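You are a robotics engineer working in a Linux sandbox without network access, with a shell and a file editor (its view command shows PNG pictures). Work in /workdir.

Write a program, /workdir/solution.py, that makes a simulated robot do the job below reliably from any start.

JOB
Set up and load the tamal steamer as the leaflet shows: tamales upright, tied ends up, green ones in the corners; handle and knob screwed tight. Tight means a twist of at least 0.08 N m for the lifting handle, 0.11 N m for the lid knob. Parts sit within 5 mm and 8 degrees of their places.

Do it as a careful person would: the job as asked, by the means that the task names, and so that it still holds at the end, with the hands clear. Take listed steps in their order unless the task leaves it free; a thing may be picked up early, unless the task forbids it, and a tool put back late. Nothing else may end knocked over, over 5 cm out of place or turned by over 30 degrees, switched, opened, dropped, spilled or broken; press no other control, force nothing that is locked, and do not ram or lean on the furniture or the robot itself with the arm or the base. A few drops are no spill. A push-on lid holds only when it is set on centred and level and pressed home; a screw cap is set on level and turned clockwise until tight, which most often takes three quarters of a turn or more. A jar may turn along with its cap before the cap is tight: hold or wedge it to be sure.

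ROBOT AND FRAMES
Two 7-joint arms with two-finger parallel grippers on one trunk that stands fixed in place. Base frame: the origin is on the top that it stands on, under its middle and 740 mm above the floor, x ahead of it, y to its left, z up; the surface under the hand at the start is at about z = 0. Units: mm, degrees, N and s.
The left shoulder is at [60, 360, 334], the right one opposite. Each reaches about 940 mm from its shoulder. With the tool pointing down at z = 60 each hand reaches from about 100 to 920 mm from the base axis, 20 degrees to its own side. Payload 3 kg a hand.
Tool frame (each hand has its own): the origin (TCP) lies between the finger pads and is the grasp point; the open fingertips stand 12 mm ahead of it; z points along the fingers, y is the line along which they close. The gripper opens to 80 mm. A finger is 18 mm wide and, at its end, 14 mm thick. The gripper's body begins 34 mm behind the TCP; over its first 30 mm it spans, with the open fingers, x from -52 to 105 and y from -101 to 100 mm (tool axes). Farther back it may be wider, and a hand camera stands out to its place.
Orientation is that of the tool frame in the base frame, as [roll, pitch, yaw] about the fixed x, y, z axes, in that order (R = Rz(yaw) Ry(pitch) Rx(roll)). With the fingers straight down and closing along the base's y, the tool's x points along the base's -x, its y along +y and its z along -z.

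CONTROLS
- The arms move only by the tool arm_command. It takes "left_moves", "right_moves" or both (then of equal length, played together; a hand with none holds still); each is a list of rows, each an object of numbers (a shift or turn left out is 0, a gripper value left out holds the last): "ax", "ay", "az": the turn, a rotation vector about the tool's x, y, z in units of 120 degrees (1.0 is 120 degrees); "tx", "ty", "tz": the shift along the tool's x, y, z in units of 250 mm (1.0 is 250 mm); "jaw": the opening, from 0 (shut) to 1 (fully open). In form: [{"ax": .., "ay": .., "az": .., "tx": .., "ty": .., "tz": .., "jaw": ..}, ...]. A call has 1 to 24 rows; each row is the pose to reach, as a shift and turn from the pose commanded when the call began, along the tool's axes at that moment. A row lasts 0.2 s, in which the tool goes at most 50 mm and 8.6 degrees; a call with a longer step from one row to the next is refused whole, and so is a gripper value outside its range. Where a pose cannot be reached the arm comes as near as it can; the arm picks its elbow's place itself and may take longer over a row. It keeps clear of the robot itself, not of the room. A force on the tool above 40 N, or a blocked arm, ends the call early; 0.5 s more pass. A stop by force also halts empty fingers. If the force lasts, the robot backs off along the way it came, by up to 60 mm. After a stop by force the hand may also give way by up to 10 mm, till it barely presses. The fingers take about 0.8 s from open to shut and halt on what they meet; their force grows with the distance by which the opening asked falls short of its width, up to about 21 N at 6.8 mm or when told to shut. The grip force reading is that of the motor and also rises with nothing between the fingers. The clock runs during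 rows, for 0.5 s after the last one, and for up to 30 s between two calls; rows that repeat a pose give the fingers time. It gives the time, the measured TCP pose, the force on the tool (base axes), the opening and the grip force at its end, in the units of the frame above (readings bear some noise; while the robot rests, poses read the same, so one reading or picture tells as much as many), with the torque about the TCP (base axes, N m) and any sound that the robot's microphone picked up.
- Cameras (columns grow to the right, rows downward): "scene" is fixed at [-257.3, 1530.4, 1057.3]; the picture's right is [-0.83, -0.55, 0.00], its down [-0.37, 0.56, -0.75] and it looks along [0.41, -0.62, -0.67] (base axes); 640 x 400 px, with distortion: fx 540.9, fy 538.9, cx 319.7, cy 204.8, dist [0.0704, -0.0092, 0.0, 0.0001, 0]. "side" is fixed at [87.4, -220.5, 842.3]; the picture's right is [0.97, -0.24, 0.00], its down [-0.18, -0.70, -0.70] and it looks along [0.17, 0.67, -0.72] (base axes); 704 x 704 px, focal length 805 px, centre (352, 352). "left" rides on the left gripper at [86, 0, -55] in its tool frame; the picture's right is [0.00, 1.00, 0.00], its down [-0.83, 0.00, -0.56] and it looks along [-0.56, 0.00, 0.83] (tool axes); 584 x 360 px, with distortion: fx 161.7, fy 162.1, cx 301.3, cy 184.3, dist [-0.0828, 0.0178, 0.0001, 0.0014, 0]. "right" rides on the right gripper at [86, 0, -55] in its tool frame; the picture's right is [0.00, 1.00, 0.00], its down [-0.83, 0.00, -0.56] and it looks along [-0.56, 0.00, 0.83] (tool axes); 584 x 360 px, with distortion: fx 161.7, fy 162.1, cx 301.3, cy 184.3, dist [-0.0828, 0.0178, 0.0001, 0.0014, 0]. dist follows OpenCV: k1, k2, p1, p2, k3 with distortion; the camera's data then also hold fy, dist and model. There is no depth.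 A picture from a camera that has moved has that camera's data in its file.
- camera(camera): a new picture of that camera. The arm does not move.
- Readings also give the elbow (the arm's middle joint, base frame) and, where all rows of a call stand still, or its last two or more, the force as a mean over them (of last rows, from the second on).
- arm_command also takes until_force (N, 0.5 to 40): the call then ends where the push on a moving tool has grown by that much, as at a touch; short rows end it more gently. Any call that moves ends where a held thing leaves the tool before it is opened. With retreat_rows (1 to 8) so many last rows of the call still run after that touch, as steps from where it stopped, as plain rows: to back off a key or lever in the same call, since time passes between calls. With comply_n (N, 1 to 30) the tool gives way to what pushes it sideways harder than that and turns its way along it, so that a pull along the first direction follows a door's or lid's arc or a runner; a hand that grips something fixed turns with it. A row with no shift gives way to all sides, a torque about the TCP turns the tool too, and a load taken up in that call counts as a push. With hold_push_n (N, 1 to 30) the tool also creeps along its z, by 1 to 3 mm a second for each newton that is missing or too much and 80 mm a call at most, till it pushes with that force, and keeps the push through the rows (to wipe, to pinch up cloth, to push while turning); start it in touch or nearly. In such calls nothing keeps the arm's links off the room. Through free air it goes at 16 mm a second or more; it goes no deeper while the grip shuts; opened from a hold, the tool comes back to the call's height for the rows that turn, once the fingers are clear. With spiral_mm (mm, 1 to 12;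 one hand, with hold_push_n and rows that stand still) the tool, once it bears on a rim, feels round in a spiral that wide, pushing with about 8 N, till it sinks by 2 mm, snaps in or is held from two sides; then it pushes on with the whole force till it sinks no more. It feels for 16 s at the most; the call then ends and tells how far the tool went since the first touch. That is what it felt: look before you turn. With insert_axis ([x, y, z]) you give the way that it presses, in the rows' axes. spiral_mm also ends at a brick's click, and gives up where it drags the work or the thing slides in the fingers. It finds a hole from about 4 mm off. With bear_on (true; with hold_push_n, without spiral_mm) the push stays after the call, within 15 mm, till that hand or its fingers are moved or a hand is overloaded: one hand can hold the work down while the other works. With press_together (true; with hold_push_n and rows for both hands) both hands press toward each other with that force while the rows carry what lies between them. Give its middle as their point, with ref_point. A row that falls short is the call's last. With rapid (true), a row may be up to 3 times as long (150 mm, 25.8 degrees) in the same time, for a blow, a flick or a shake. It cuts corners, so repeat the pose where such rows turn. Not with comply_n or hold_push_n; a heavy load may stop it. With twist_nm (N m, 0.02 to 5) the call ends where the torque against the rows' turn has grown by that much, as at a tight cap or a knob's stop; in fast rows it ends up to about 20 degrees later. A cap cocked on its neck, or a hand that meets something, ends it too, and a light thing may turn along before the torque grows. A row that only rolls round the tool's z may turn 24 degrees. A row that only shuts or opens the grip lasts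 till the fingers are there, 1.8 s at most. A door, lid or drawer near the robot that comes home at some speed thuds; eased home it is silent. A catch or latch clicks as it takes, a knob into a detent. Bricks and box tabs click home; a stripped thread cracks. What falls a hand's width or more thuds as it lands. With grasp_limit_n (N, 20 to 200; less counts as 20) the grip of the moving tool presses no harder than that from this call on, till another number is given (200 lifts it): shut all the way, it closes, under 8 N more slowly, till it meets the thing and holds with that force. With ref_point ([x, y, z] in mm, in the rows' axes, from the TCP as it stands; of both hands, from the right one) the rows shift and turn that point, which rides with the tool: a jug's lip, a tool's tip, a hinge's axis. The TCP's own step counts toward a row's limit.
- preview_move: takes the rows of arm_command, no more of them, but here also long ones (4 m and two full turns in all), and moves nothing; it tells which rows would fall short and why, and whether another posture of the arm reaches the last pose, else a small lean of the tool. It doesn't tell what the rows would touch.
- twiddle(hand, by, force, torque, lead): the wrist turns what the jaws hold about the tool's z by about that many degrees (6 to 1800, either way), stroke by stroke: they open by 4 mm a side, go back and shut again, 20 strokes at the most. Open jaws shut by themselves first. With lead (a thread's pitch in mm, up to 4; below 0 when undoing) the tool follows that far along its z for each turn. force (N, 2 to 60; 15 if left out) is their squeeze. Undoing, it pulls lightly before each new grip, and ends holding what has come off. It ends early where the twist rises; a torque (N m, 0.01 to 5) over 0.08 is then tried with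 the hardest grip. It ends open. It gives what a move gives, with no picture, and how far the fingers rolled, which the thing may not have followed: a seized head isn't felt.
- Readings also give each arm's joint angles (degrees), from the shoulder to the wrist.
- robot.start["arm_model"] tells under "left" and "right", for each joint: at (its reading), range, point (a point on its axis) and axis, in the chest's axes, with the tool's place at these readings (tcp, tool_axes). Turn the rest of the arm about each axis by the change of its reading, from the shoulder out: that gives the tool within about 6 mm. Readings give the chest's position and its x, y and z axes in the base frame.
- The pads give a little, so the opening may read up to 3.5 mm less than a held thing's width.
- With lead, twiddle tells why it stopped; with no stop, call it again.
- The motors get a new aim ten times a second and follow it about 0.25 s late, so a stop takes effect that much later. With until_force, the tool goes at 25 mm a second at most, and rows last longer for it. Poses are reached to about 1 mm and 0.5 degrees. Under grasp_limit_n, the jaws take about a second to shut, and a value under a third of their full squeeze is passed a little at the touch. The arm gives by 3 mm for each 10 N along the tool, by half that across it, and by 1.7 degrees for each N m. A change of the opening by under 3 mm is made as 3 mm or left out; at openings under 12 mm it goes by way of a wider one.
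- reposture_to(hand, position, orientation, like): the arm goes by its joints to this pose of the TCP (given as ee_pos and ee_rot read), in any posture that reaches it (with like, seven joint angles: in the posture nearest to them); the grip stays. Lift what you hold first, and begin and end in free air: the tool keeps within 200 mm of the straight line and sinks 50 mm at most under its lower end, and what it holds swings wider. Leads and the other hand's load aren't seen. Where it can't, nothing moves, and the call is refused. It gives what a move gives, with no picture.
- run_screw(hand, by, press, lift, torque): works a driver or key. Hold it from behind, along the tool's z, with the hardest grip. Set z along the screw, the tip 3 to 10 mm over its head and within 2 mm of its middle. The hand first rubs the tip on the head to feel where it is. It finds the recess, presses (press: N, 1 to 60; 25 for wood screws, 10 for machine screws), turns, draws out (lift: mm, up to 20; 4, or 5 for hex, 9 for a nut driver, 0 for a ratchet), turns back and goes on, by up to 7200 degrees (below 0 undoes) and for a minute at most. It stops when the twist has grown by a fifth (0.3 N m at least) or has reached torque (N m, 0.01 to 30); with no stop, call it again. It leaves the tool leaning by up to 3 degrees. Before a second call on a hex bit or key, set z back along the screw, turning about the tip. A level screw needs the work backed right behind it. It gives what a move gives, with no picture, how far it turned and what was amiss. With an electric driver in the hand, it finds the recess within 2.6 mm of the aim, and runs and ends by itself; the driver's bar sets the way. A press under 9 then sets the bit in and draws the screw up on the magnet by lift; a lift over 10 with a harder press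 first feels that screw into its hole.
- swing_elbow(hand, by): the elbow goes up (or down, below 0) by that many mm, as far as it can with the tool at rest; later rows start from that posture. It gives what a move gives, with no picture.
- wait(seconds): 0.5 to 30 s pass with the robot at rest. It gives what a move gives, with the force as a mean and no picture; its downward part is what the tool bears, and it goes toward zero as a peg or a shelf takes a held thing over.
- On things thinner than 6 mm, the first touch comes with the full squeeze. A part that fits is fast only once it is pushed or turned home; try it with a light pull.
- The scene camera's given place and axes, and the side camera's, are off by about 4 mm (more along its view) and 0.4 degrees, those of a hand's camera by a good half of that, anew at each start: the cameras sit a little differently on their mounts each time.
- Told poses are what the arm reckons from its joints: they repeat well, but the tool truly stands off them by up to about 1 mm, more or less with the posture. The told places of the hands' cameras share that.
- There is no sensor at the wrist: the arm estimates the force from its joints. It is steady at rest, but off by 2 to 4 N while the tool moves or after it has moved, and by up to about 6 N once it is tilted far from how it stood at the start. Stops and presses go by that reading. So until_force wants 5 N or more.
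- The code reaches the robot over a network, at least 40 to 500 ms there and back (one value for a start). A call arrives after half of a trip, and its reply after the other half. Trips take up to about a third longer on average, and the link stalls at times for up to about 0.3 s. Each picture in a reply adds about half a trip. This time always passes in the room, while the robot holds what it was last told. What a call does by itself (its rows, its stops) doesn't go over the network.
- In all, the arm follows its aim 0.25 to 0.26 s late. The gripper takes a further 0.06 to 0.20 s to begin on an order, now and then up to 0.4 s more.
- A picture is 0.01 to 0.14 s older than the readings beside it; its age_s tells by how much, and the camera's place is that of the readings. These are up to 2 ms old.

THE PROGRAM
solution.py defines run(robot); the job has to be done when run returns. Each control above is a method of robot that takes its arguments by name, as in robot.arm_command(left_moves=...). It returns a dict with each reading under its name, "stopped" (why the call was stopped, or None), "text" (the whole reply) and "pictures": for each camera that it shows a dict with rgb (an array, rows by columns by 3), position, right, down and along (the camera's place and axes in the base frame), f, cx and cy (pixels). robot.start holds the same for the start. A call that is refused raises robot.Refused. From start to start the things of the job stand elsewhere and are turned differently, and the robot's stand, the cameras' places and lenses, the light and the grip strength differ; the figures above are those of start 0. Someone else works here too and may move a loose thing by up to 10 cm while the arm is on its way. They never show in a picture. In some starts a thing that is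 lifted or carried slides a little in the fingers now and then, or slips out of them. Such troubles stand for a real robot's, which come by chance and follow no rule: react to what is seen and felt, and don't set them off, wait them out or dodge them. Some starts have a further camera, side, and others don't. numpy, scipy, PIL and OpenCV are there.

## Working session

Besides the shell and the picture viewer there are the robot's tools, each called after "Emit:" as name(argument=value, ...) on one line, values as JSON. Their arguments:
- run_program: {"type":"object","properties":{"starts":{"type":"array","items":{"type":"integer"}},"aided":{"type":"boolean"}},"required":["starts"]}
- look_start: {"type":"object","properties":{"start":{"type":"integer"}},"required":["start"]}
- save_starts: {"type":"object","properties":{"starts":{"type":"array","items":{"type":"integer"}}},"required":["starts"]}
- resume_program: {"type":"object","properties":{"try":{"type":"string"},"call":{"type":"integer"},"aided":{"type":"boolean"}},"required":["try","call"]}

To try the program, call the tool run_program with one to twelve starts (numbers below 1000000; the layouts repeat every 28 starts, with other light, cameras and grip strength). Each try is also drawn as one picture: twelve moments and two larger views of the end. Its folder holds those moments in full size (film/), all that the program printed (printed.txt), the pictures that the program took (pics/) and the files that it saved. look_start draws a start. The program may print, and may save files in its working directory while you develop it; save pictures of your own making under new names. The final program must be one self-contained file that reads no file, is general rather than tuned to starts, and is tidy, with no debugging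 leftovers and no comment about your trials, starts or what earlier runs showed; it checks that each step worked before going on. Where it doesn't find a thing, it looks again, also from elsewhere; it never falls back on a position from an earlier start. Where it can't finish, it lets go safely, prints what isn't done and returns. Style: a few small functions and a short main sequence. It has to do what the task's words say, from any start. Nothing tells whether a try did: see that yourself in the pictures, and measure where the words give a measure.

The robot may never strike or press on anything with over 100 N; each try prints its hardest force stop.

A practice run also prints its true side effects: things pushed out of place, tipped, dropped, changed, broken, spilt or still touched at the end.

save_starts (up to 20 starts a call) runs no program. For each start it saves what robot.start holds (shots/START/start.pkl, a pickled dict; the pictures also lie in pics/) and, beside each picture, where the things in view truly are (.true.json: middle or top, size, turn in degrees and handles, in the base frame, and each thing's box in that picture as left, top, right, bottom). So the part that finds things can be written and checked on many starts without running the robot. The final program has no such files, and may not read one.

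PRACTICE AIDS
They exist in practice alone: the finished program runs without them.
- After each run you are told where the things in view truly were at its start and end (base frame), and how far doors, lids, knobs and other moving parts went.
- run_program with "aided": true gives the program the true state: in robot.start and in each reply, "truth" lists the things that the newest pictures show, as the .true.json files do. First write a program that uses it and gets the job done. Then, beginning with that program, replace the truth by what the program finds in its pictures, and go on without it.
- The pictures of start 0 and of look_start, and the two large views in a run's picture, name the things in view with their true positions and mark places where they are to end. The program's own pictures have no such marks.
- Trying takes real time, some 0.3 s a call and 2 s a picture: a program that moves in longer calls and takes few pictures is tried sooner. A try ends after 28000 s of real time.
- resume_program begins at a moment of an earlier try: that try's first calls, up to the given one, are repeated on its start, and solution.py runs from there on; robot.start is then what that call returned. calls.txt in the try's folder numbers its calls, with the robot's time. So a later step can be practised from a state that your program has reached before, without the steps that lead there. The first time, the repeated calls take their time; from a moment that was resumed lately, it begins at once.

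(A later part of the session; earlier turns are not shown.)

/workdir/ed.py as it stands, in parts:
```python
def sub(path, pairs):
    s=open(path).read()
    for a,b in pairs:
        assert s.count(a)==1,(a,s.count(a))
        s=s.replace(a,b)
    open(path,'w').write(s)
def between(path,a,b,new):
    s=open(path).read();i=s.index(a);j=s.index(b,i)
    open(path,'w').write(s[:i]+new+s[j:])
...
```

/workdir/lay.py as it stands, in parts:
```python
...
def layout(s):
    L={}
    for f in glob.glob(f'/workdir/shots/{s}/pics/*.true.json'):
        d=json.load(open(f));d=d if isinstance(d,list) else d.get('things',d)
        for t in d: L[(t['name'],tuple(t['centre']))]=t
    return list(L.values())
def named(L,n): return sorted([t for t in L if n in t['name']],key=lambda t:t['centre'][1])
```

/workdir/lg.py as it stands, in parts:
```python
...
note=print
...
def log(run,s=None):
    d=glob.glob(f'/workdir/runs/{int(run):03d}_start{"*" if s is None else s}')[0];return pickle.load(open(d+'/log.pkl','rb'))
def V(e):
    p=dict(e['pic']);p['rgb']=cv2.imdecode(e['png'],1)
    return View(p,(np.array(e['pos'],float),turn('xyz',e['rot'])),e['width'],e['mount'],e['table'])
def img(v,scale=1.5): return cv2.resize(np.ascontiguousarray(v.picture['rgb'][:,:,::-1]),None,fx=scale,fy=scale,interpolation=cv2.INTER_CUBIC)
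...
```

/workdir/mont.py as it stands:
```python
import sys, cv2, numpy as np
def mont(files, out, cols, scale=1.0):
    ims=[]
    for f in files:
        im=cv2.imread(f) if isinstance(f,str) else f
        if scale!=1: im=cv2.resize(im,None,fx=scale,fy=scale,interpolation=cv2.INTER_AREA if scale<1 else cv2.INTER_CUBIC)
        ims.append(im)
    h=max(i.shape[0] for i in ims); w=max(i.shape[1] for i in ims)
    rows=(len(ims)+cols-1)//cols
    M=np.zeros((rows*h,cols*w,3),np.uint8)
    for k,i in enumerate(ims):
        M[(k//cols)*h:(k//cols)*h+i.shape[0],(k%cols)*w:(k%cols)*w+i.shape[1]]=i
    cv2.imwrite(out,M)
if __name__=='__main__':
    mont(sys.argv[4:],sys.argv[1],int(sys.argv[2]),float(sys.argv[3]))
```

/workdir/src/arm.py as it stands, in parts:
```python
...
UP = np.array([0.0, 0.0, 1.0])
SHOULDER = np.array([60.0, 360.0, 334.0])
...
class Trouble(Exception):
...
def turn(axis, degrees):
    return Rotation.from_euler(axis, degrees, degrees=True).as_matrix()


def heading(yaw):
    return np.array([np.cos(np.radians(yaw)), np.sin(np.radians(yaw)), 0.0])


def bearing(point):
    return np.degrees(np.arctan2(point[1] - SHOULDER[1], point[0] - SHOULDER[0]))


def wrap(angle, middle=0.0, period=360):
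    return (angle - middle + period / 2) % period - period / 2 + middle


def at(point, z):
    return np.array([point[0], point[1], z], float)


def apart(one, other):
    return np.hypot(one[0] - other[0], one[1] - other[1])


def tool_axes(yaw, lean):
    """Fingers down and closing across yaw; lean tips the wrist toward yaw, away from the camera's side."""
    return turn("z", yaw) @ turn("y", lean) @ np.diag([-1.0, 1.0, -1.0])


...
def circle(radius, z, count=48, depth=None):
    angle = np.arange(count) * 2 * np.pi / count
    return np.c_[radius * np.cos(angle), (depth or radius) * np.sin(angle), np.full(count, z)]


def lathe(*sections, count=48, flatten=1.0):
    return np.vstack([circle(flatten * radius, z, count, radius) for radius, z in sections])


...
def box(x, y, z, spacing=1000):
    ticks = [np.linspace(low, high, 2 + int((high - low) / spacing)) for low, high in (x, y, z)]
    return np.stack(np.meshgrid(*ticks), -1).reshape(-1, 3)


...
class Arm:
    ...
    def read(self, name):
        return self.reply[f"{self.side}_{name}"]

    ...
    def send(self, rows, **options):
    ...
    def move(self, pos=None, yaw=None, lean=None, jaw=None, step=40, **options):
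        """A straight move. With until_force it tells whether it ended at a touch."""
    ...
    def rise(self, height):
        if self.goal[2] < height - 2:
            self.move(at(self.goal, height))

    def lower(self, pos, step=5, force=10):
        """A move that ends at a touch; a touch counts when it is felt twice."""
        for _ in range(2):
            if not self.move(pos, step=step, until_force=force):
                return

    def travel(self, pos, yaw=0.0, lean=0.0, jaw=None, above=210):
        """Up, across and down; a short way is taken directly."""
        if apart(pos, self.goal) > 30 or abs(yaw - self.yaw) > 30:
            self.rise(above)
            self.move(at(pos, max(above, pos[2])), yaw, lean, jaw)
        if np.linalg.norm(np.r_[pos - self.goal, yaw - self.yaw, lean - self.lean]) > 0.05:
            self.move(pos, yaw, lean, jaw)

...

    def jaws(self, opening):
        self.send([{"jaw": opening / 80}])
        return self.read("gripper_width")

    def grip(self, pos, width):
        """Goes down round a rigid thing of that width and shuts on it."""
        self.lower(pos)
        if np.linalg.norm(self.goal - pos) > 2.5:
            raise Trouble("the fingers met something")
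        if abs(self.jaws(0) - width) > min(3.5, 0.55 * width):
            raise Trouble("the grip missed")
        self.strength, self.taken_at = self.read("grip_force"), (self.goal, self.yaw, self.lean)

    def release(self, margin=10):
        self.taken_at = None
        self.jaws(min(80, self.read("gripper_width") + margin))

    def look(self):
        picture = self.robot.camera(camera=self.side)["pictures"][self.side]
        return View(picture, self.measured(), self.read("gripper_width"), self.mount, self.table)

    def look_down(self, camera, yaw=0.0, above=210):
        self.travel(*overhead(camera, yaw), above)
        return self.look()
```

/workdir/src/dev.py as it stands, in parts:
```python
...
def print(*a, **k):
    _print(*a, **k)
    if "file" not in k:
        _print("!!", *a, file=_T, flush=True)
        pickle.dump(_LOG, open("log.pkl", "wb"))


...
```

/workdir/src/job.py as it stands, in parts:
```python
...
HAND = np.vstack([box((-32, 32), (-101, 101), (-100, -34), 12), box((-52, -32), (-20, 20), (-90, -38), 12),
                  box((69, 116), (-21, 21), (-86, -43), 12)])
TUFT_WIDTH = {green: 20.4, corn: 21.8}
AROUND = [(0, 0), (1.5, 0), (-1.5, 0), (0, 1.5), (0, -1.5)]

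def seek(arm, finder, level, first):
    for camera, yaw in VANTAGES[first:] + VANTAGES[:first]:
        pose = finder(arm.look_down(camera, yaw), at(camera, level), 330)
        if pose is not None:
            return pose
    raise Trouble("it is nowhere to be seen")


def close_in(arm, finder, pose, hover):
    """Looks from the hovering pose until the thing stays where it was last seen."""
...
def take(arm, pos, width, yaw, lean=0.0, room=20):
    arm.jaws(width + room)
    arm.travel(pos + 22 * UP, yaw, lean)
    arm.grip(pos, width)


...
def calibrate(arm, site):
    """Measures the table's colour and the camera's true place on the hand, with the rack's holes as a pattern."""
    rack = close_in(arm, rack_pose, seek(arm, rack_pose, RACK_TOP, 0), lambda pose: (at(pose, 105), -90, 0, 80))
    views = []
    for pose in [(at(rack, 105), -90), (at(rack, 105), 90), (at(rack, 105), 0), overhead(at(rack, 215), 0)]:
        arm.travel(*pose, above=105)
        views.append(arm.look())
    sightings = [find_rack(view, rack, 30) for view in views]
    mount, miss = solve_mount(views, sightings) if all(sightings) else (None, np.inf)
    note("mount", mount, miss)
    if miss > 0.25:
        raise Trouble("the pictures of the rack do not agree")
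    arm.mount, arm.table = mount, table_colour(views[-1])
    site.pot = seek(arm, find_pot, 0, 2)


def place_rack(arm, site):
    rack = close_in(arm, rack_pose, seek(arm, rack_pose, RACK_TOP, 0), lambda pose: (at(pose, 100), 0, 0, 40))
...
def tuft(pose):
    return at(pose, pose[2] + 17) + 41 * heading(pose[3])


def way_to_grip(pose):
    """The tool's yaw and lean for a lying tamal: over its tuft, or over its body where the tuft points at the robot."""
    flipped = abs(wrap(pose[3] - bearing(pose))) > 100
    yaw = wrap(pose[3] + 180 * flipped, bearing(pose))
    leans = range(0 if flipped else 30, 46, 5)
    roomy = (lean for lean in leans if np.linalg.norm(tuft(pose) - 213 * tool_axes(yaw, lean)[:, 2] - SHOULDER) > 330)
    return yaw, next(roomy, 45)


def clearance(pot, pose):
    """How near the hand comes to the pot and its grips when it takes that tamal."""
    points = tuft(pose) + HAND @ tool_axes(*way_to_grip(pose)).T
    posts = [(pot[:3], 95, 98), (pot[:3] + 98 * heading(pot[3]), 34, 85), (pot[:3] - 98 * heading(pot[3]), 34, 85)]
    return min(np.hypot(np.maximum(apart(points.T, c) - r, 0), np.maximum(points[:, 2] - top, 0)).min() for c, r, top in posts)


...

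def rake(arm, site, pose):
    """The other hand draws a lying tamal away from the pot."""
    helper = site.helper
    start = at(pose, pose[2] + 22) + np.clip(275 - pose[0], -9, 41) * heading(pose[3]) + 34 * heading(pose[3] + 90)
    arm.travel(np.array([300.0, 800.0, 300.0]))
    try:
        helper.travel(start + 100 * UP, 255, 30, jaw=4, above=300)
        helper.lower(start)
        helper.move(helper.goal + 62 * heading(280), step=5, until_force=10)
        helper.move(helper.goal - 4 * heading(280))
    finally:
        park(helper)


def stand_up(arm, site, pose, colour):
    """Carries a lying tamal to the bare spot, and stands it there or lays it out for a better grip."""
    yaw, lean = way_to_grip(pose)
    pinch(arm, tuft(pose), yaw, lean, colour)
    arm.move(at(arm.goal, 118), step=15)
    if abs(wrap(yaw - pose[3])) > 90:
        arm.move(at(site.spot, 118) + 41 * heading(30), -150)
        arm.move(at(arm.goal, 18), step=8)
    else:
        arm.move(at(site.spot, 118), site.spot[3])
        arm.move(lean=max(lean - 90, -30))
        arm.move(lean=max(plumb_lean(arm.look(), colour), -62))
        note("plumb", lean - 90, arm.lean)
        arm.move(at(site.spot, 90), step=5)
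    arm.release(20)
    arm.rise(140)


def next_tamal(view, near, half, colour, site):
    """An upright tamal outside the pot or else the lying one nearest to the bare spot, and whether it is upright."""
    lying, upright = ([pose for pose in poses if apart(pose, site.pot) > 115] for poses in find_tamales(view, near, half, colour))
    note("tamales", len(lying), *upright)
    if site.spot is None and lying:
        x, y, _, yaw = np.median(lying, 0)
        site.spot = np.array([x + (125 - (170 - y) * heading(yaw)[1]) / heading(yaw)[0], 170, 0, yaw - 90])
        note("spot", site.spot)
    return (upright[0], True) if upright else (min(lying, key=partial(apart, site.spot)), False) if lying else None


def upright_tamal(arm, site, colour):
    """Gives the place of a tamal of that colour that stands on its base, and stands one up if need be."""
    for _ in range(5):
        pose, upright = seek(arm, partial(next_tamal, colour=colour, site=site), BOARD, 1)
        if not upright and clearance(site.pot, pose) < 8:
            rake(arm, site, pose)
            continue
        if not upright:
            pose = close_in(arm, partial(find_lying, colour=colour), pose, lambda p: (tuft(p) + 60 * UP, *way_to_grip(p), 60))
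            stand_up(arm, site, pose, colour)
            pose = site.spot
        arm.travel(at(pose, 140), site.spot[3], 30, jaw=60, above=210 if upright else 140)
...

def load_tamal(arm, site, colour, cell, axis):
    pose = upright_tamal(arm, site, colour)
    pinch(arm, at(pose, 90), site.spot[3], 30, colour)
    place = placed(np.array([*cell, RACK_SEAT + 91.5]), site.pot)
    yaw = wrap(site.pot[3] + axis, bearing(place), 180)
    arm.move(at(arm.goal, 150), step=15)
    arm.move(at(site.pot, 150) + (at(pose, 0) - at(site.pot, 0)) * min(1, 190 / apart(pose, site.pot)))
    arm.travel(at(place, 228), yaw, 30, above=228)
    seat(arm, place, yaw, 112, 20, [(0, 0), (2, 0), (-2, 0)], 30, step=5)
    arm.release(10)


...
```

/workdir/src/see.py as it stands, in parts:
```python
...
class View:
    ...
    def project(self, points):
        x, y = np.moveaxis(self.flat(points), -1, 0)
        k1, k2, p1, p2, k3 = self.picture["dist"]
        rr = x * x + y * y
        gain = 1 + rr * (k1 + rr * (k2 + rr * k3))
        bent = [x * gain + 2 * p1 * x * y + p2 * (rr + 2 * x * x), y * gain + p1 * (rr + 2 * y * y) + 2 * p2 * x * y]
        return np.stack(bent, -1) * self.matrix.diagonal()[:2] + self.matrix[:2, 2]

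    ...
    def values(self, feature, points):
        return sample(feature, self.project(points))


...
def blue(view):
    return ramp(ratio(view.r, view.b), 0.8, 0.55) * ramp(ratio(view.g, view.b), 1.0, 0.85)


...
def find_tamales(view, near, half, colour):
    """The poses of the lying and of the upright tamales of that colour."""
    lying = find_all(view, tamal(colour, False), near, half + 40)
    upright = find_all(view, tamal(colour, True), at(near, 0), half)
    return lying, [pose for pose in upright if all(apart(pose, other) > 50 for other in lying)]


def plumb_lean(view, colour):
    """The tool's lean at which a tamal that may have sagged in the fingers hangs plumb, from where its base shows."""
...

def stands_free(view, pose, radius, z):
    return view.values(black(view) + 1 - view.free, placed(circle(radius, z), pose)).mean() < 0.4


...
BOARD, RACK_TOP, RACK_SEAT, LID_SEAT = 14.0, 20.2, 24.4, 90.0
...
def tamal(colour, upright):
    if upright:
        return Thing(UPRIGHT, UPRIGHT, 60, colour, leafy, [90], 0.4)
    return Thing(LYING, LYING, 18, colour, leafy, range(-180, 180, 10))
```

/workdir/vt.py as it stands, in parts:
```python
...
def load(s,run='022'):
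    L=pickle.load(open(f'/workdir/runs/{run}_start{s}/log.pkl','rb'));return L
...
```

```bash
cd /workdir && cat src/dev.py build.py ed.py lg.py lay.py tv.sh; ls; ls exp; cat exp/e10.py
```

```text
# ---- development hook ----
import pickle, traceback
_LOG = []
_T = open("trace.txt", "w")
_ARM = []


def note(*items):
    def f(x):
        if isinstance(x, (np.ndarray, float, np.floating)):
            return str(np.round(x, 2).tolist())
        return str(x)[:110]
    print("   #", *map(f, items), file=_T, flush=True)


_look, _send, _attempt, _run = Arm.look, Arm.send, attempt, run


def _dev_look(self):
    r = self.robot.camera(camera=self.side)
    c = r["pictures"][self.side]
    ok, jpg = cv2.imencode(".png", np.asarray(c["rgb"]))
    _LOG.append(dict(tag=traceback.extract_stack()[-2].name, step=_ARM[-1] if _ARM else "", pic={k: v for k, v in c.items() if k != "rgb"}, png=jpg, truth=r.get("truth"),
                     pos=self.read("ee_pos"), rot=self.read("ee_rot"), width=self.read("gripper_width"), mount=self.mount, table=self.table))
    print("   look", len(_LOG) - 1, file=_T, flush=True)
    return View(c, self.measured(), self.read("gripper_width"), self.mount, self.table)


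def _dev_send(self, rows, **options):
    try:
        return _send(self, rows, **options)
    finally:
        r = self.reply
        extra = [l[:110] for l in r["text"].split("\n") if l.strip() and not l.startswith(("left", "right", "chest", "clock"))]
        names = "<".join([f.name for f in traceback.extract_stack()[-2:-7:-1] if f.name not in ("move", "attempt", "run", "rise")][:2])
        j = lambda v: ",".join(map(str, v))
        print(f"{r['clock']:.0f} {self.side[0]} {names} n{len(rows)}", j(self.read("ee_pos")), f"y{wrap(self.read('ee_rot')[2]+180):.0f} l{-self.read('ee_rot')[1]:.0f}", "F", j(self.read("force")), "T", self.read("torque")[2],
              "w", self.read("gripper_width"), self.read("grip_force"), "q", j([round(q) for q in self.read("joint angles")]), *extra, file=_T, flush=True)


def attempt(arm, site, name, act, check):
    _ARM.append(name)
    print("==", name, {k: getattr(v, "__name__", v) for k, v in act.keywords.items()}, file=_T, flush=True)
    return _attempt(arm, site, name, act, check)


_print = print


def print(*a, **k):
    _print(*a, **k)
    if "file" not in k:
        _print("!!", *a, file=_T, flush=True)
        pickle.dump(_LOG, open("log.pkl", "wb"))


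def run(robot):
    try:
        _run(robot)
    finally:
        pickle.dump(_LOG, open("log.pkl", "wb"))


Arm.look, Arm.send = _dev_look, _dev_send
import sys,re
parts=[open(f'/workdir/src/{n}.py').read().strip('\n') for n in ('arm','see','job')]
text='\n\n\n'.join(parts)+'\n'
if sys.argv[1:2]==['final']:
    text=''.join(l for l in text.splitlines(True) if not l.strip().startswith('note('))
else:
    text+=open('/workdir/src/dev.py').read()+'\n'+'\n'.join(sys.argv[1:])+'\n'
open('/workdir/solution.py','w').write(text)
compile(text,'solution.py','exec');print(len(text.splitlines()),'lines')
def sub(path, pairs):
    s=open(path).read()
    for a,b in pairs:
        assert s.count(a)==1,(a,s.count(a))
        s=s.replace(a,b)
    open(path,'w').write(s)
def between(path,a,b,new):
    s=open(path).read();i=s.index(a);j=s.index(b,i)
    open(path,'w').write(s[:i]+new+s[j:])
A,S,J='src/arm.py','src/see.py','src/job.py'
import pickle,glob,numpy as np,cv2,sys
exec(open('/workdir/src/arm.py').read());exec(open('/workdir/src/see.py').read())
note=print
exec(open('/workdir/src/job.py').read())
from mont import mont
np.set_printoptions(suppress=True,precision=2,linewidth=200)
def log(run,s=None):
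    d=glob.glob(f'/workdir/runs/{int(run):03d}_start{"*" if s is None else s}')[0];return pickle.load(open(d+'/log.pkl','rb'))
def V(e):
    p=dict(e['pic']);p['rgb']=cv2.imdecode(e['png'],1)
    return View(p,(np.array(e['pos'],float),turn('xyz',e['rot'])),e['width'],e['mount'],e['table'])
def img(v,scale=1.5): return cv2.resize(np.ascontiguousarray(v.picture['rgb'][:,:,::-1]),None,fx=scale,fy=scale,interpolation=cv2.INTER_CUBIC)
def tr(e,n): return sorted([t for t in e['truth'] if n in t['name']],key=lambda t:t['centre'][1])
def rect(v,c,half,pitch):
    ch=[v.plan(np.float32(np.asarray(v.picture['rgb'])[:,:,k]),np.array(c,float),half,pitch)[0] for k in (2,1,0)]
    return np.uint8(np.clip(np.dstack(ch),0,255))
def draw(v,solids,pose,scale=3,pad=25,crop=True):
    im=img(v,scale);p,n=outline(v,solids,pose);px=v.project(placed(p,pose))
    for q in px[::2]: cv2.circle(im,tuple(np.int32(np.round((q+.5)*scale-.5))),1,(0,255,255),-1)
    if crop and len(px):
        lo=np.maximum(px.min(0)-pad,0)*scale;hi=(px.max(0)+pad)*scale
        im=im[int(lo[1]):int(hi[1]),int(lo[0]):int(hi[0])]
    return im
if __name__=='__main__':
    run,s=sys.argv[1].split('_');L=log(run,s);ks=[int(k) for k in sys.argv[2:]]
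    mont([img(V(L[k]),1.5 if len(ks)<3 else 1) for k in ks],'v/a.png',1 if len(ks)<3 else 2)
import json,glob,numpy as np
def layout(s):
    L={}
    for f in glob.glob(f'/workdir/shots/{s}/pics/*.true.json'):
        d=json.load(open(f));d=d if isinstance(d,list) else d.get('things',d)
        for t in d: L[(t['name'],tuple(t['centre']))]=t
    return list(L.values())
def named(L,n): return sorted([t for t in L if n in t['name']],key=lambda t:t['centre'][1])
#!/bin/bash
# tv.sh RUN_START from to  : compact trace view
f=$(ls -d /workdir/runs/$(printf %03d ${1%_*})_start${1#*_})/trace.txt
sed -n "/${2:-==}/,/${3:-ZZZ}/p" $f | grep -v "twist_felt" | sed 's/the commanded pose.*//; s/(left hand)//; s/the force on the tool changed by as much as was asked/touch/' | if [ -z "$Q" ]; then sed 's/ q [-0-9,]*//' | grep -v "travel<"; else cat; fi | cut -c1-190
build.py
c1.py
c2.py
c3.py
dump.py
ed.py
exp
explib.py
geo.py
kin.py
lay.py
lf.py
lg.py
mont.py
mounts.pkl
pics
runs
s1.py
s2.py
s3.py
s4.py
s5.py
s6.py
s7.py
s8.py
s9.py
shots
solution.py
src
start0
t0.py
t1.py
t10.py
t11.py
t12.py
t2.py
t3.py
t4.py
t5.py
t6.py
t7.py
t8.py
t9.py
tv.sh
v
vt.py
x1.py
e1.py
e10.py
e2.py
e3.py
e4.py
e5.py
e6.py
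e7.py
e8.py
e9.py
def _run(robot):
    arm = Arm(robot, "left"); park(Arm(robot, "right"))
    arm.jaws(0); strength = arm.read("grip_force") * 1.28
    arm.look_down(*VANTAGES[1])
    def greens(): return sorted([t for t in _LOG[-1]['truth'] if 'banana' in t['name']], key=lambda t: t['centre'][1])
    G = greens()
    def rd(r): return '%.1f/%.0f%s' % (r['left_gripper_width'], r['left_grip_force'], 'S' if r['stopped'] else '')
    def J(v, **k): return robot.arm_command(left_moves=[{'jaw': v / 80}], **k)
    def goto(t):
        for h in (70, 22):
            pose = np.array([*t['centre'][:2], 14, t['yaw'] + 90])
            yaw, lean = way_to_grip(pose)
            arm.travel(tuft(pose) + h * UP, yaw, lean, jaw=38, above=100)
            if h == 70:
                arm.look()
                t = min(greens(), key=lambda u: apart(u['centre'], t['centre']))
        arm.lower(tuft(pose))
    f = open('out.txt', 'w')
    ask = 20 - max(2.3, 72 / strength)
    print('strength %.0f ask %.1f' % (strength, ask), file=f)
    for t in G[:3]:
        goto(t)
        o = []
        for k in range(4):
            o.append(rd(J(ask, grasp_limit_n=20)) + '>' + rd(robot.wait(seconds=3 if k < 2 else 0.5))); J(38, grasp_limit_n=200)
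        print(*o, file=f, flush=True)
    arm.rise(150)
```

View /workdir/start0/pics/000_scene.png

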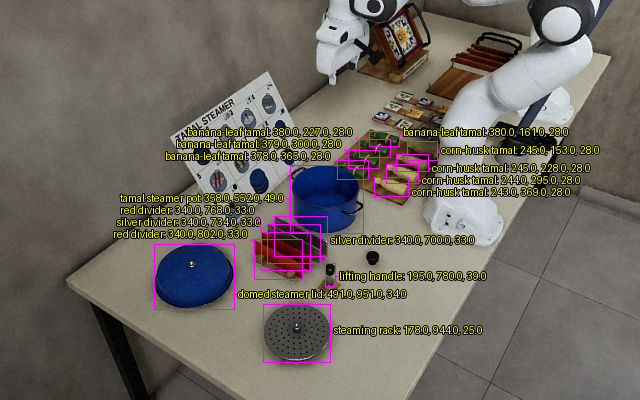

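View /workdir/start0/pics/000_side.png

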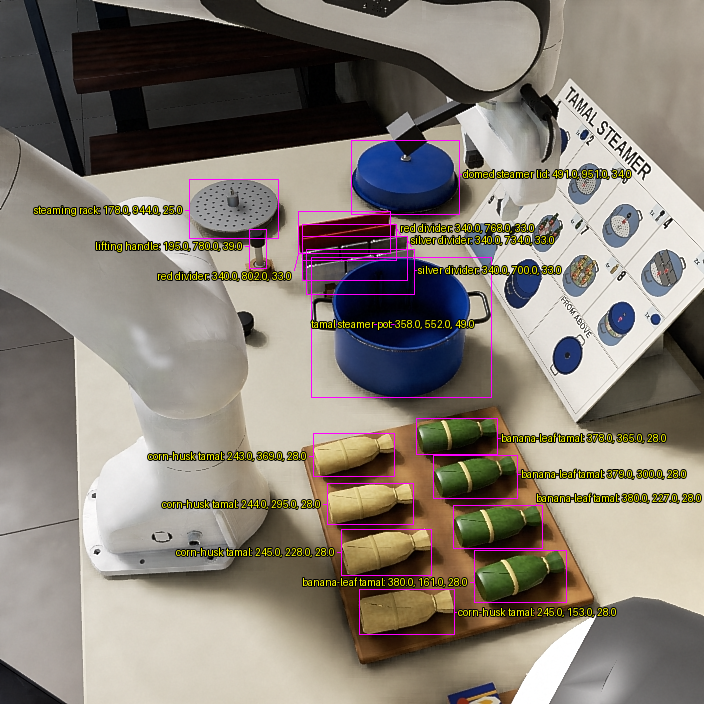

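```bash
cd /workdir && for f in lf.py c3.py kin.py; do echo "--- $f"; cat $f; done; ls shots | tr '\n' ' '; ls runs | tr '\n' ' '; python3 - <<'E'
from lay import *
for s in range(28):
    L=layout(s);p=named(L,'pot')[0];G=named(L,'banana');C=named(L,'corn')
    print(s,'pot',p['centre'][:2],round(p['yaw']),'G',[(round(t['centre'][0]),round(t['centre'][1])) for t in G],round(G[0]['yaw']+90),'C',[(round(t['centre'][0]),round(t['centre'][1])) for t in (C[0],C[-1])])
E
```

```text
--- lf.py
from geo import *
from scipy.optimize import minimize
d='runs/003_start0/pics/'
P=[loadpic(d+f'{n:03d}_left.png') for n in (3,5,8,10,13,15)]
def pl(x):
    x0,t,yw=x
    ex=np.array([np.sin(yw),-np.cos(yw),0]);n=np.array([np.cos(yw),np.sin(yw),0]);up=n*np.sin(t)+np.array([0,0,np.cos(t)])
    return np.array([x0,580,130]),ex,-up
def cost(x):
    o,ex,ey=pl(x);c=0
    for a,b in((3,4),(4,5),(0,1),(1,2),(1,4)):
        A=plane(P[a],o+ey*(30 if a>2 else -20),ex,ey,300,80,1.0).mean(2);B=plane(P[b],o+ey*(30 if a>2 else -20),ex,ey,300,80,1.0).mean(2)
        A=cv2.GaussianBlur(A,(0,0),1)-cv2.GaussianBlur(A,(0,0),8);B=cv2.GaussianBlur(B,(0,0),1)-cv2.GaussianBlur(B,(0,0),8)
        c-=np.corrcoef(A.ravel(),B.ravel())[0,1]
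    return c
best=min(((cost((x,np.radians(t),0)),x,t) for x in range(590,640,3) for t in (25,30,35,40)))
r=minimize(cost,[best[1],np.radians(best[2]),0],method='Nelder-Mead',options=dict(initial_simplex=np.array([best[1],np.radians(best[2]),0])+np.r_[np.zeros((1,3)),np.diag([2,.03,.02])]))
print(best,r.x,np.degrees(r.x[1:]),r.fun)
o,ex,ey=pl(r.x);print(o,ex,ey)
save('v/a.png',plane(P[4],o,ex,ey,480,340,0.5))
--- c3.py
from lg import *
from lay import *
from kin import *
print(np.array(S['arm_model']['right']['range']).tolist())
for s in (0,2,7,8,10,12,16,22,27):
    L=layout(s)
    for n in ('corn','banana'):
        t=named(L,n)[-1];pose=np.r_[t['centre'][:2],14,t['yaw']+90]
        for yaw in (pose[3]+270,):
            start = at(pose, pose[2] + 22) + np.clip(275 - pose[0], -5, 55) * heading(yaw + 90) - 33 * heading(yaw)
            o=[]
            for z in (0,260):
                q,e=ik(start+z*UP,tool_axes(yaw,30),np.array([70,50,0,70,0,60,-190.]),'right')
                o.append((q.round().tolist(),round(e,1)))
            print(s,n,start.round(),yaw,*o)
--- kin.py
import numpy as np,pickle
from scipy.spatial.transform import Rotation as Rot
from scipy.optimize import least_squares
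S=pickle.load(open('/workdir/shots/0/start.pkl','rb'))
def fk(q,h='left',all=False):
    m=S['arm_model'][h];R=np.eye(3);t=np.zeros(3);pts=[];axs=[]
    for k in range(7):
        p=np.array(m['point'][k]);a=np.array(m['axis'][k])
        pts.append(R@p+t+[0,0,334]);axs.append(R@a)
        Q=Rot.from_rotvec(a/np.linalg.norm(a)*np.radians(q[k]-m['at'][k])).as_matrix()
        t=t+R@(p-Q@p);R=R@Q
    P=R@np.array(m['tcp'])+t+[0,0,334];O=R@np.array(m['tool_axes']).T
    return (P,O,np.array(pts),np.array(axs)) if all else (P,O)
def ik(p,R,q0,h='left',w=0.02):
    rg=np.array(S['arm_model'][h]['range']);q0=np.clip(q0,rg[:,0]+1,rg[:,1]-1)
    def f(q):
        P,O=fk(q,h)
        return np.r_[P-p,Rot.from_matrix(O@R.T).as_rotvec()*300,(q-q0)*w]
    r=least_squares(f,q0,bounds=(rg[:,0],rg[:,1]))
    return r.x,np.linalg.norm(r.fun[:6])
0 1 10 11 12 13 14 15 16 17 18 19 2 20 21 22 23 24 25 26 27 28 29 3 30 31 32 33 34 35 36 37 38 39 4 5 6 7 8 9 003_start0 004_start0 004_start9 005_start9 006_start9 007_start9 008_start9 009_start9 010_start9 011_start9 012_start9 013_start0 014_start0 015_start0 015_start3 016_start11 016_start14 016_start3 016_start5 017_start11 017_start14 017_start3 018_start11 018_start14 018_start3 019_start0 020_start0 022_start0 022_start12 022_start16 022_start19 022_start22 022_start30 022_start6 022_start9 023_start0 024_start0 024_start3 025_start0 025_start6 026_start0 026_start3 026_start6 027_start0 028_start3 029_start0 029_start6 029_start7 030_start3 030_start7 031_start7 032_start7 033_start7 034_start7 035_start0 035_start3 035_start7 036_start7 037_start7 038_start3 038_start6 038_start7 039_start40 039_start41 039_start42 039_start43 039_start44 039_start45 039_start46 039_start47 0 pot [358.0, 552.0] -101 G [(380, 161), (380, 227), (379, 300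), (378, 365)] 4 C [(245, 153), (243, 369)]
1 pot [337.0, 556.0] -89 G [(377, 157), (385, 222), (394, 294), (402, 359)] -3 C [(242, 166), (268, 381)]
2 pot [303.0, 570.0] -94 G [(378, 199), (375, 265), (372, 337), (368, 403)] 7 C [(244, 185), (233, 401)]
3 pot [356.0, 555.0] -88 G [(403, 165), (405, 231), (407, 304), (409, 369)] 2 C [(268, 163), (274, 378)]
4 pot [298.0, 534.0] -88 G [(362, 139), (375, 203), (389, 274), (401, 339)] -7 C [(228, 158), (270, 370)]
5 pot [340.0, 562.0] -87 G [(341, 150), (358, 214), (377, 284), (393, 348)] -11 C [(209, 178), (264, 387)]
6 pot [354.0, 587.0] -90 G [(334, 146), (359, 207), (386, 274), (411, 335)] -18 C [(206, 191), (288, 391)]
7 pot [299.0, 551.0] -89 G [(361, 174), (358, 239), (356, 312), (353, 377)] 6 C [(226, 162), (218, 377)]
8 pot [369.0, 535.0] -85 G [(419, 156), (408, 220), (395, 292), (384, 357)] 14 C [(287, 126), (250, 338)]
9 pot [369.0, 575.0] -92 G [(327, 171), (338, 236), (350, 307), (361, 372)] -6 C [(193, 187), (229, 400)]
10 pot [310.0, 559.0] -92 G [(405, 180), (387, 243), (366, 312), (347, 375)] 21 C [(278, 134), (216, 341)]
11 pot [351.0, 567.0] -87 G [(416, 144), (412, 209), (408, 282), (404, 348)] 7 C [(281, 129), (269, 345)]
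12 pot [363.0, 572.0] -90 G [(365, 152), (384, 215), (404, 284), (422, 348)] -12 C [(234, 182), (293, 390)]
13 pot [299.0, 569.0] -91 G [(336, 163), (346, 228), (357, 300), (367, 365)] -5 C [(201, 177), (235, 391)]
14 pot [307.0, 540.0] -89 G [(396, 155), (395, 221), (395, 293), (394, 359)] 4 C [(261, 147), (259, 363)]
15 pot [352.0, 545.0] -96 G [(326, 151), (335, 216), (345, 288), (354, 353)] -4 C [(191, 162), (221, 376)]
16 pot [341.0, 548.0] -85 G [(397, 169), (384, 233), (368, 304), (355, 368)] 16 C [(267, 133), (222, 345)]
17 pot [338.0, 531.0] -94 G [(389, 139), (394, 205), (400, 277), (406, 342)] -1 C [(254, 144), (272, 359)]
18 pot [306.0, 556.0] -82 G [(371, 164), (375, 230), (380, 302), (385, 368)] 0 C [(235, 167), (251, 382)]
19 pot [298.0, 583.0] -85 G [(387, 177), (391, 243), (396, 315), (400, 381)] 0 C [(252, 179), (265, 395)]
20 pot [306.0, 554.0] -80 G [(387, 149), (383, 215), (379, 287), (376, 353)] 7 C [(253, 135), (241, 351)]
21 pot [291.0, 535.0] -89 G [(419, 162), (414, 227), (407, 300), (402, 365)] 9 C [(285, 144), (267, 359)]
22 pot [286.0, 547.0] -91 G [(373, 182), (372, 248), (371, 320), (370, 386)] 5 C [(238, 173), (235, 389)]
23 pot [311.0, 566.0] -92 G [(367, 160), (384, 223), (403, 293), (421, 357)] -11 C [(235, 189), (292, 397)]
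24 pot [318.0, 560.0] -93 G [(355, 142), (369, 206), (384, 277), (398, 341)] -8 C [(221, 164), (268, 375)]
25 pot [299.0, 566.0] -94 G [(326, 143), (337, 208), (350, 280), (360, 344)] -6 C [(192, 159), (228, 372)]
26 pot [304.0, 563.0] -95 G [(395, 165), (391, 231), (386, 303), (381, 369)] 8 C [(261, 149), (246, 364)]
27 pot [335.0, 550.0] -91 G [(338, 174), (343, 239), (348, 312), (353, 377)] 0 C [(202, 177), (219, 392)]
```

```bash
cd /workdir && cat > s10.py <<'E'
from lg import *
import glob,os
ims=[]
for d in sorted(glob.glob('runs/02[2-9]_start*')):
    if not os.path.exists(d+'/log.pkl'): continue
    L=pickle.load(open(d+'/log.pkl','rb'))
    ks=[k for k,e in enumerate(L) if 'pot' in e['step']]
    print(d,len(L),[(k,np.round(L[k]['pos']).tolist()) for k in ks[-2:]])
    s=d.split('start')[1]
    if ks and s not in [a for a,_ in ims]: ims.append((s,img(V(L[ks[-1]]),1)))
print([a for a,_ in ims])
mont([b for _,b in ims[:6]],'v/a.png',2)
E
python3 s10.py
```

```text
Traceback (most recent call last):
  File "/workdir/s10.py", line 7, in <module>
    ks=[k for k,e in enumerate(L) if 'pot' in e['step']]
                                              ~^^^^^^^^
KeyError: 'step'
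```

View /workdir/v/a.png

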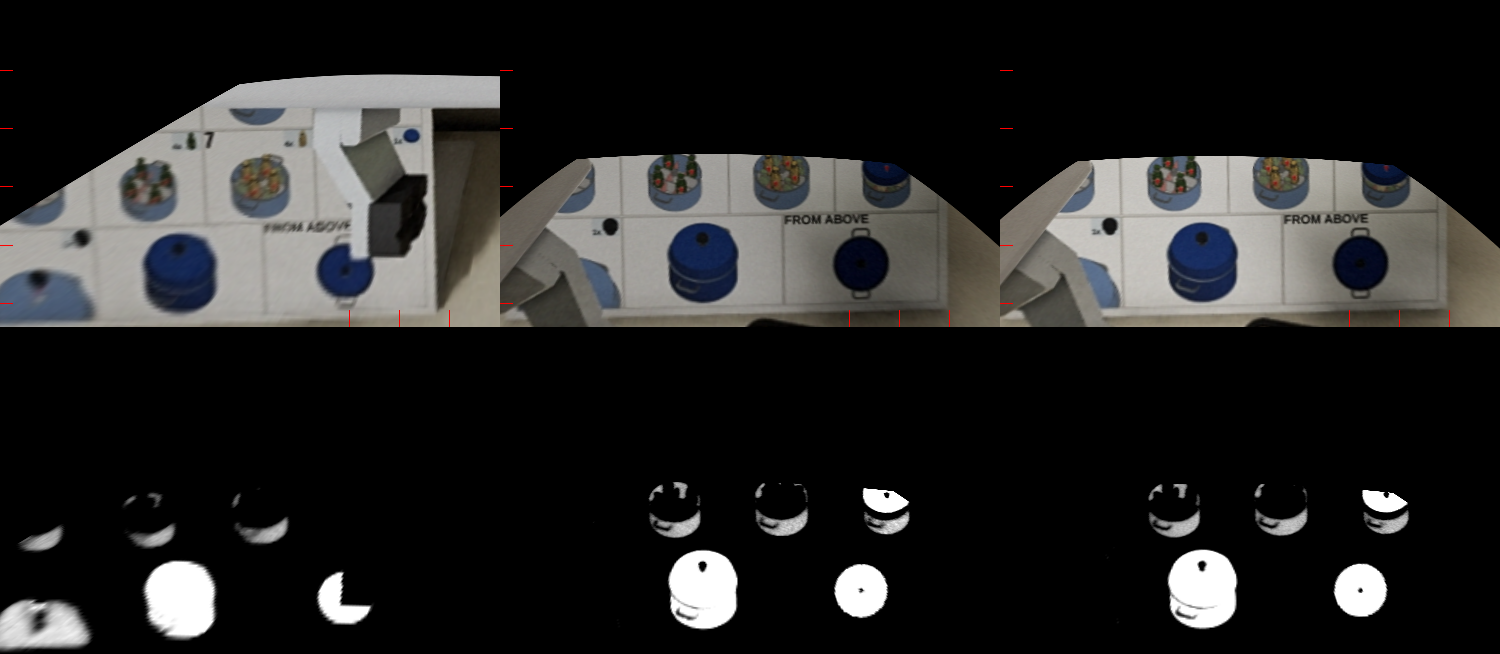

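```bash
cd /workdir && cat > s10.py <<'E'
from lg import *
from lay import *
import glob,os,time
def find_leaflet(view, near, half):
    slope = turn("y", -59)
    def covered(radius, places): return view.values(blue(view), places[:, None] + circle(radius, 0, 16) @ slope.T).mean(1)
    places = box((-half, half), (-half, half), (0, 0), 4) + at(near, 33)
    score = covered(20, places) - covered(33, places)
    return places[np.argmax(score)] - [20, 85, 33], score.max()
ims=[]
for d in sorted(glob.glob('runs/02[2-9]_start*')):
    if not os.path.exists(d+'/log.pkl'): continue
    L=pickle.load(open(d+'/log.pkl','rb'))
    ks=[k for k,e in enumerate(L) if abs(wrap(e['rot'][2]+180-90))<3 and abs(e['rot'][1]+34)<2]
    s=int(d.split('start')[1]);p=np.array(named(layout(s),'pot')[0]['centre'])
    if not ks: print(d,'none');continue
    v=V(L[ks[0]]);t=time.time();c,sc=find_leaflet(v,p+[220,-130,0],120)
    print(d,p,c,c-p,round(sc,2),round(time.time()-t,2))
    if s not in [a for a,_ in ims]:
        im=img(v,1)
        for q in v.project(c+np.array([[0,0,0],[0,50,0],[0,100,0],[0,200,0],[30,0,50],[60,0,100]])): cv2.circle(im,tuple(np.int32(q)),2,(0,0,255),-1)
        ims.append((s,im))
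print([a for a,_ in ims])
mont([b for _,b in ims[:6]],'v/a.png',2)
E
python3 s10.py
```

```text
runs/022_start0 none
runs/022_start12 none
runs/022_start16 none
runs/022_start19 none
runs/022_start22 none
runs/022_start30 none
runs/022_start6 none
runs/022_start9 none
runs/023_start0 [358. 552.  49.] [556.03 350.77   0.  ] [ 198.03 -201.23  -49.  ] 1.0 0.01
runs/024_start0 [358. 552.  49.] [556.03 350.77   0.  ] [ 198.03 -201.23  -49.  ] 1.0 0.01
runs/024_start3 [356. 555.  49.] [542.23 227.87   0.  ] [ 186.23 -327.13  -49.  ] 1.0 0.01
runs/025_start0 [358. 552.  49.] [556.03 350.77   0.  ] [ 198.03 -201.23  -49.  ] 1.0 0.02
runs/025_start6 [354. 587.  49.] [559.9  318.89   0.  ] [ 205.9  -268.11  -49.  ] 1.0 0.01
runs/026_start0 [358. 552.  49.] [556.03 350.77   0.  ] [ 198.03 -201.23  -49.  ] 1.0 0.02
runs/026_start3 [356. 555.  49.] [542.23 227.87   0.  ] [ 186.23 -327.13  -49.  ] 1.0 0.01
runs/026_start6 [354. 587.  49.] [559.9  318.89   0.  ] [ 205.9  -268.11  -49.  ] 1.0 0.01
runs/027_start0 none
runs/028_start3 none
runs/029_start0 [358. 552.  49.] [556.03 350.77   0.  ] [ 198.03 -201.23  -49.  ] 1.0 0.01
runs/029_start6 [354. 587.  49.] [559.9  318.89   0.  ] [ 205.9  -268.11  -49.  ] 1.0 0.01
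runs/029_start7 [299. 551.  49.] [497.03 345.84   0.  ] [ 198.03 -205.16  -49.  ] 1.0 0.01
[0, 3, 6, 7]
```

View /workdir/v/a.png

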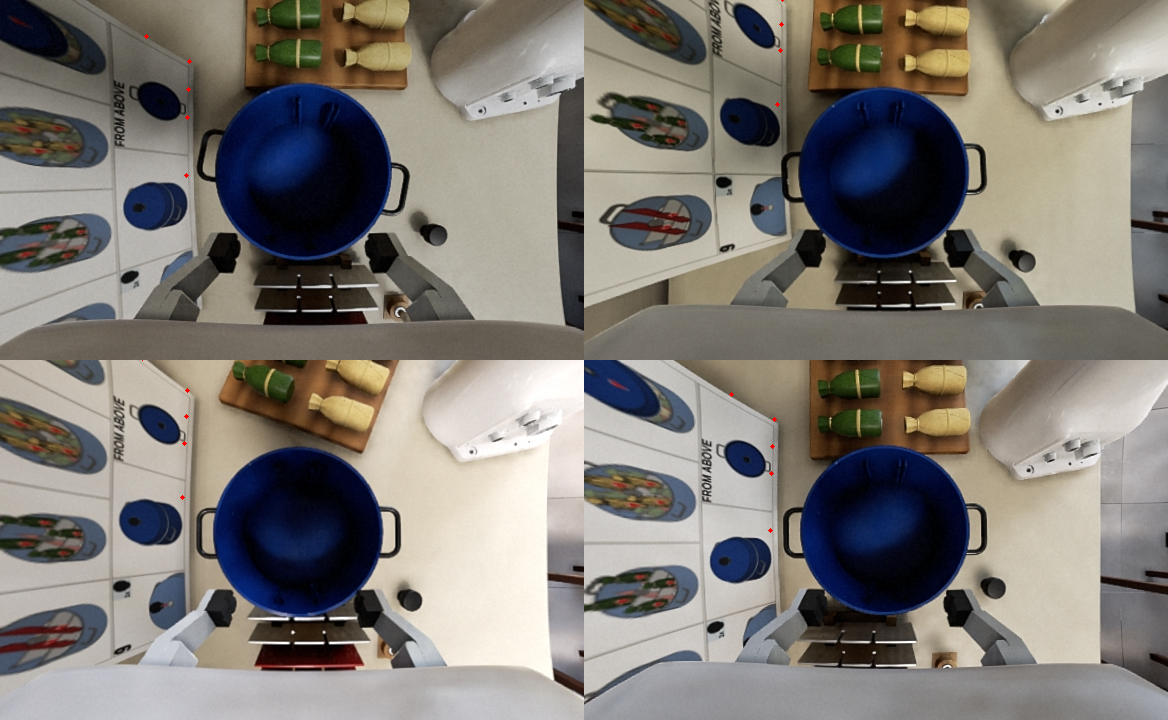

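```bash
cd /workdir && cp -r src src_029 && python3 - <<'E'
from ed import *
sub(A,[('''    def jaws(self, opening):
        self.send([{"jaw": opening / 80}])
        return self.read("gripper_width")

    def grip(self, pos, width):
        """Goes down round a rigid thing of that width and shuts on it."""
        self.lower(pos)
        if np.linalg.norm(self.goal - pos) > 2.5:
            raise Trouble("the fingers met something")
        if abs(self.jaws(0) - width) > min(3.5, 0.55 * width):
            raise Trouble("the grip missed")
        self.strength, self.taken_at = self.read("grip_force"), (self.goal, self.yaw, self.lean)
''','''    def jaws(self, opening, limit=200):
        self.send([{"jaw": opening / 80}], grasp_limit_n=limit)
        return self.read("gripper_width")

    def close_on(self, pos, opening, widths, limit=200):
        """Goes down round a thing, closes to that opening and checks the width that it holds."""
        self.lower(pos)
        if np.linalg.norm(self.goal - pos) > 2.5:
            raise Trouble("the fingers met something")
        if not widths[0] < self.jaws(opening, limit) < widths[1]:
            raise Trouble("the grip missed")
        self.taken_at = (self.goal, self.yaw, self.lean)
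''')])
sub(S,[('''def stands_free(''','''def find_leaflet(view, near, half):
    """The near corner of the leaflet's foot, from the blue disc that is printed there."""
    places = at(near, 33) + box((-half, half), (-half, half), (0, 0), 4)
    inside, outside = (view.values(blue(view), places[:, None] + circle(radius, 0, 16) @ turn("y", -59).T).mean(1) for radius in (20, 33))
    return places[np.argmax(inside - outside)] - [20, 85, 33] if max(inside - outside) > 0.7 else None


def stands_free(''')])
sub(J,[('''                  box((69, 116), (-21, 21), (-86, -43), 12)])
TUFT_WIDTH = {green: 20.4, corn: 21.8}
''','''                  box((69, 116), (-21, 21), (-86, -43), 12), lathe(*[(50, z) for z in range(-290, -99, 19)])])
WAYS = [(0, 30), (0, 35), (0, 40), (0, 45), (0, 25), (0, 10), (0, 0), (180, 0), (180, 15), (180, 30), (180, 45)]
'''),
('''    arm.grip(pos, width)
''','''    arm.close_on(pos, 0, (max(0.45 * width, width - 3.5), width + 3.5))
    arm.strength = arm.read("grip_force")
'''),
('''    site.pot = seek(arm, find_pot, 0, 2)
''','''    site.pot = seek(arm, find_pot, 0, 2)
    site.leaflet = find_leaflet(arm.look_down(at(site.pot, 330) - [0, 120, 0], 90), site.pot[:3] + [220, -150, 0], 160)
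    note("leaflet", site.leaflet)
''')])
between(J,'def way_to_grip(','def rake(','''def clearance(site, points):
    """How near those points come to the pot, its grips and the leaflet."""
    x, y, z = points.T
    posts = [(0, 95, 98), (98, 34, 85), (-98, 34, 85)]
    gaps = [np.hypot(np.maximum(apart((x, y), site.pot[:3] + out * heading(site.pot[3])) - radius, 0), np.maximum(z - top, 0))
            for out, radius, top in posts]
    if site.leaflet is not None:
        gaps.append(np.maximum(site.leaflet[0] + 0.6 * z - x + 10, site.leaflet[1] - y))
    return np.min(gaps)


def way_to_grip(site, pose):
    """The tool's yaw and lean with which the hand reaches a lying tamal's tuft and keeps clear, best from beyond the tuft."""
    middle = bearing(pose) - 45
    for flip, lean in WAYS:
        yaw = wrap(pose[3] + flip, middle)
        axes = tool_axes(yaw, lean)
        reached = np.linalg.norm(tuft(pose) - 213 * axes[:, 2] - SHOULDER) > 330 and abs(yaw - middle) < 150
        if reached and clearance(site, tuft(pose) + HAND @ axes.T) > 8:
            return yaw, lean
    return None


def hover_over(site, pose):
    way = way_to_grip(site, pose)
    if way is None:
        raise Trouble("the hand has no room there")
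    return tuft(pose) + 60 * UP, *way, 60


def pinch(arm, pos, yaw, lean, colour):
    """Takes a tamal by its tuft; a banana leaf bears only about half of the grip's force."""
    opening = 20 - max(2.3, 72 / arm.strength) if colour is green else 12
    arm.travel(pos + 22 * UP, yaw, lean, jaw=38)
    arm.close_on(pos, opening, (opening + 0.7, 25), limit=20)


''')
between(J,'def stand_up(','def load_tamal(','''def stand_up(arm, site, pose, colour):
    """Carries a lying tamal to the bare spot, and stands it there or lays it out for a better grip."""
    pinch(arm, tuft(pose), arm.yaw, arm.lean, colour)
    lean = arm.lean
    arm.move(at(arm.goal, 118), step=15)
    if lean < 25 or abs(wrap(arm.yaw - pose[3])) > 90:
        arm.move(at(site.spot, 118), wrap(arm.yaw - pose[3], -100))
        arm.lower(at(site.spot, 18) + [30, 0, 0], step=8)
    else:
        arm.move(at(site.spot, 118), 0)
        arm.move(lean=-30)
        arm.move(lean=max(plumb_lean(arm.look(), colour), -56))
        note("plumb", lean - 90, arm.lean)
        arm.move(at(site.spot, 100))
        arm.lower(at(site.spot, 88), step=2, force=6)
    arm.release(20)
    arm.rise(140)


def next_tamal(view, near, half, colour, site):
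    """An upright tamal outside the pot or else the lying one nearest to the bare spot, and whether it is upright."""
    lying, upright = ([pose for pose in poses if apart(pose, site.pot) > 115] for poses in find_tamales(view, near, half, colour))
    note("tamales", len(lying), *upright)
    if site.spot is None and lying:
        site.spot = at(np.median(lying, 0) + [125, -145, 0, 0], 0)
        if site.leaflet is not None:
            site.spot[1] = min(site.spot[1], site.leaflet[1] - 115)
        note("spot", site.spot)
    return (upright[0], True) if upright else (min(lying, key=partial(apart, site.spot)), False) if lying else None


def upright_tamal(arm, site, colour):
    """Gives the place of a tamal of that colour that stands on its base, and stands one up if need be."""
    for _ in range(5):
        pose, upright = seek(arm, partial(next_tamal, colour=colour, site=site), BOARD, 1)
        note("next", pose, upright or way_to_grip(site, pose))
        if not upright and way_to_grip(site, pose) is None:
            rake(arm, site, pose)
            continue
        if not upright:
            stand_up(arm, site, close_in(arm, partial(find_lying, colour=colour), pose, partial(hover_over, site)), colour)
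            pose = site.spot
        arm.travel(at(pose, 140), 0, 30, jaw=60, above=210 if upright else 140)
        found = find_tamales(arm.look(), pose, 40, colour)[1]
        note("standing", *found)
        if found:
            return found[0]
    raise Trouble("no tamal could be stood up")


''')
sub(J,[('pinch(arm, at(pose, 90), site.spot[3], 30, colour)','pinch(arm, at(pose, 90), 0, 30, colour)')])
sub(S,[('UPRIGHT, 60, colour, leafy, [90], 0.4)','UPRIGHT, 60, colour, leafy, [0], 0.4)')])
E
cat > c4.py <<'E'
from lg import *
from lay import *
for s in range(28):
    L=layout(s);p=named(L,'pot')[0];pot=np.r_[p['centre'][:2],0,p['yaw']+90]
    site=SimpleNamespace(pot=pot,leaflet=np.array([pot[0]+196,230,0]))
    print(s,[way_to_grip(site,np.r_[t['centre'][:2],14,t['yaw']+90]) and way_to_grip(site,np.r_[t['centre'][:2],14,t['yaw']+90])[1] for t in named(L,'banana')+named(L,'corn')])
E
python3 c4.py; python3 build.py
```

```text
0 [30, 30, 30, 30, 30, 30, 30, None]
1 [30, 30, 30, 30, 30, 30, 30, None]
2 [30, 30, 30, 30, 30, 30, 30, None]
3 [30, 30, 30, 30, 30, 30, 30, None]
4 [30, 30, 30, 30, 30, 30, 30, None]
5 [30, 30, 30, 30, 30, 30, 30, None]
6 [30, 30, 30, 30, 30, 30, 30, 30]
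7 [30, 30, 30, 30, 30, 30, 30, None]
8 [30, 30, 30, None, 30, 30, 30, None]
9 [30, 30, 30, 30, 30, 30, 35, None]
10 [30, 30, 30, None, 30, 30, 30, None]
11 [30, 30, 30, 30, 30, 30, 30, 30]
12 [30, 30, 30, 30, 30, 30, 30, None]
13 [30, 30, 30, 30, 30, 30, 30, None]
14 [30, 30, 30, 30, 30, 30, 30, None]
15 [30, 30, 30, 30, 30, 30, 35, None]
16 [30, 30, 30, None, 30, 30, 30, None]
17 [30, 30, 30, 30, 30, 30, 30, None]
18 [30, 30, 30, 30, 30, 30, 30, None]
19 [30, 30, 30, 30, 30, 30, 30, None]
20 [30, 30, 30, 30, 30, 30, 30, None]
21 [30, 10, 25, 30, 30, 30, 30, None]
22 [30, 30, 30, 30, 30, 30, 30, None]
23 [30, 30, 30, 30, 30, 30, 30, None]
24 [30, 30, 30, 30, 30, 30, 30, None]
25 [30, 30, 30, 30, 30, 30, 30, None]
26 [30, 30, 30, 30, 30, 30, 30, None]
27 [30, 30, 30, 40, 30, 30, 35, None]
1056 lines
```

```bash
cd /workdir && python3 - <<'E'
from ed import *
sub(J,[('''        arm.move(at(site.spot, 118), wrap(arm.yaw - pose[3], -100))
        arm.lower(at(site.spot, 18) + [30, 0, 0], step=8)
''','''        arm.move(at(site.lane, 118), wrap(arm.yaw - pose[3] + site.lane[3], -100))
        arm.lower(tuft(site.lane) + 2 * UP, step=8)
'''),
('''        site.spot = at(np.median(lying, 0) + [125, -145, 0, 0], 0)
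''','''        site.lane, site.spot = min(lying, key=lambda pose: pose[1]), at(np.median(lying, 0)[:2] + [125, -145], 0)
'''),
('''"""Carries a lying tamal to the bare spot, and stands it there or lays it out for a better grip."""''','''"""Stands a lying tamal on the bare spot. After an awkward grip it is only laid where the first one lay."""''')])
E
python3 build.py
```

```text
1056 lines
```

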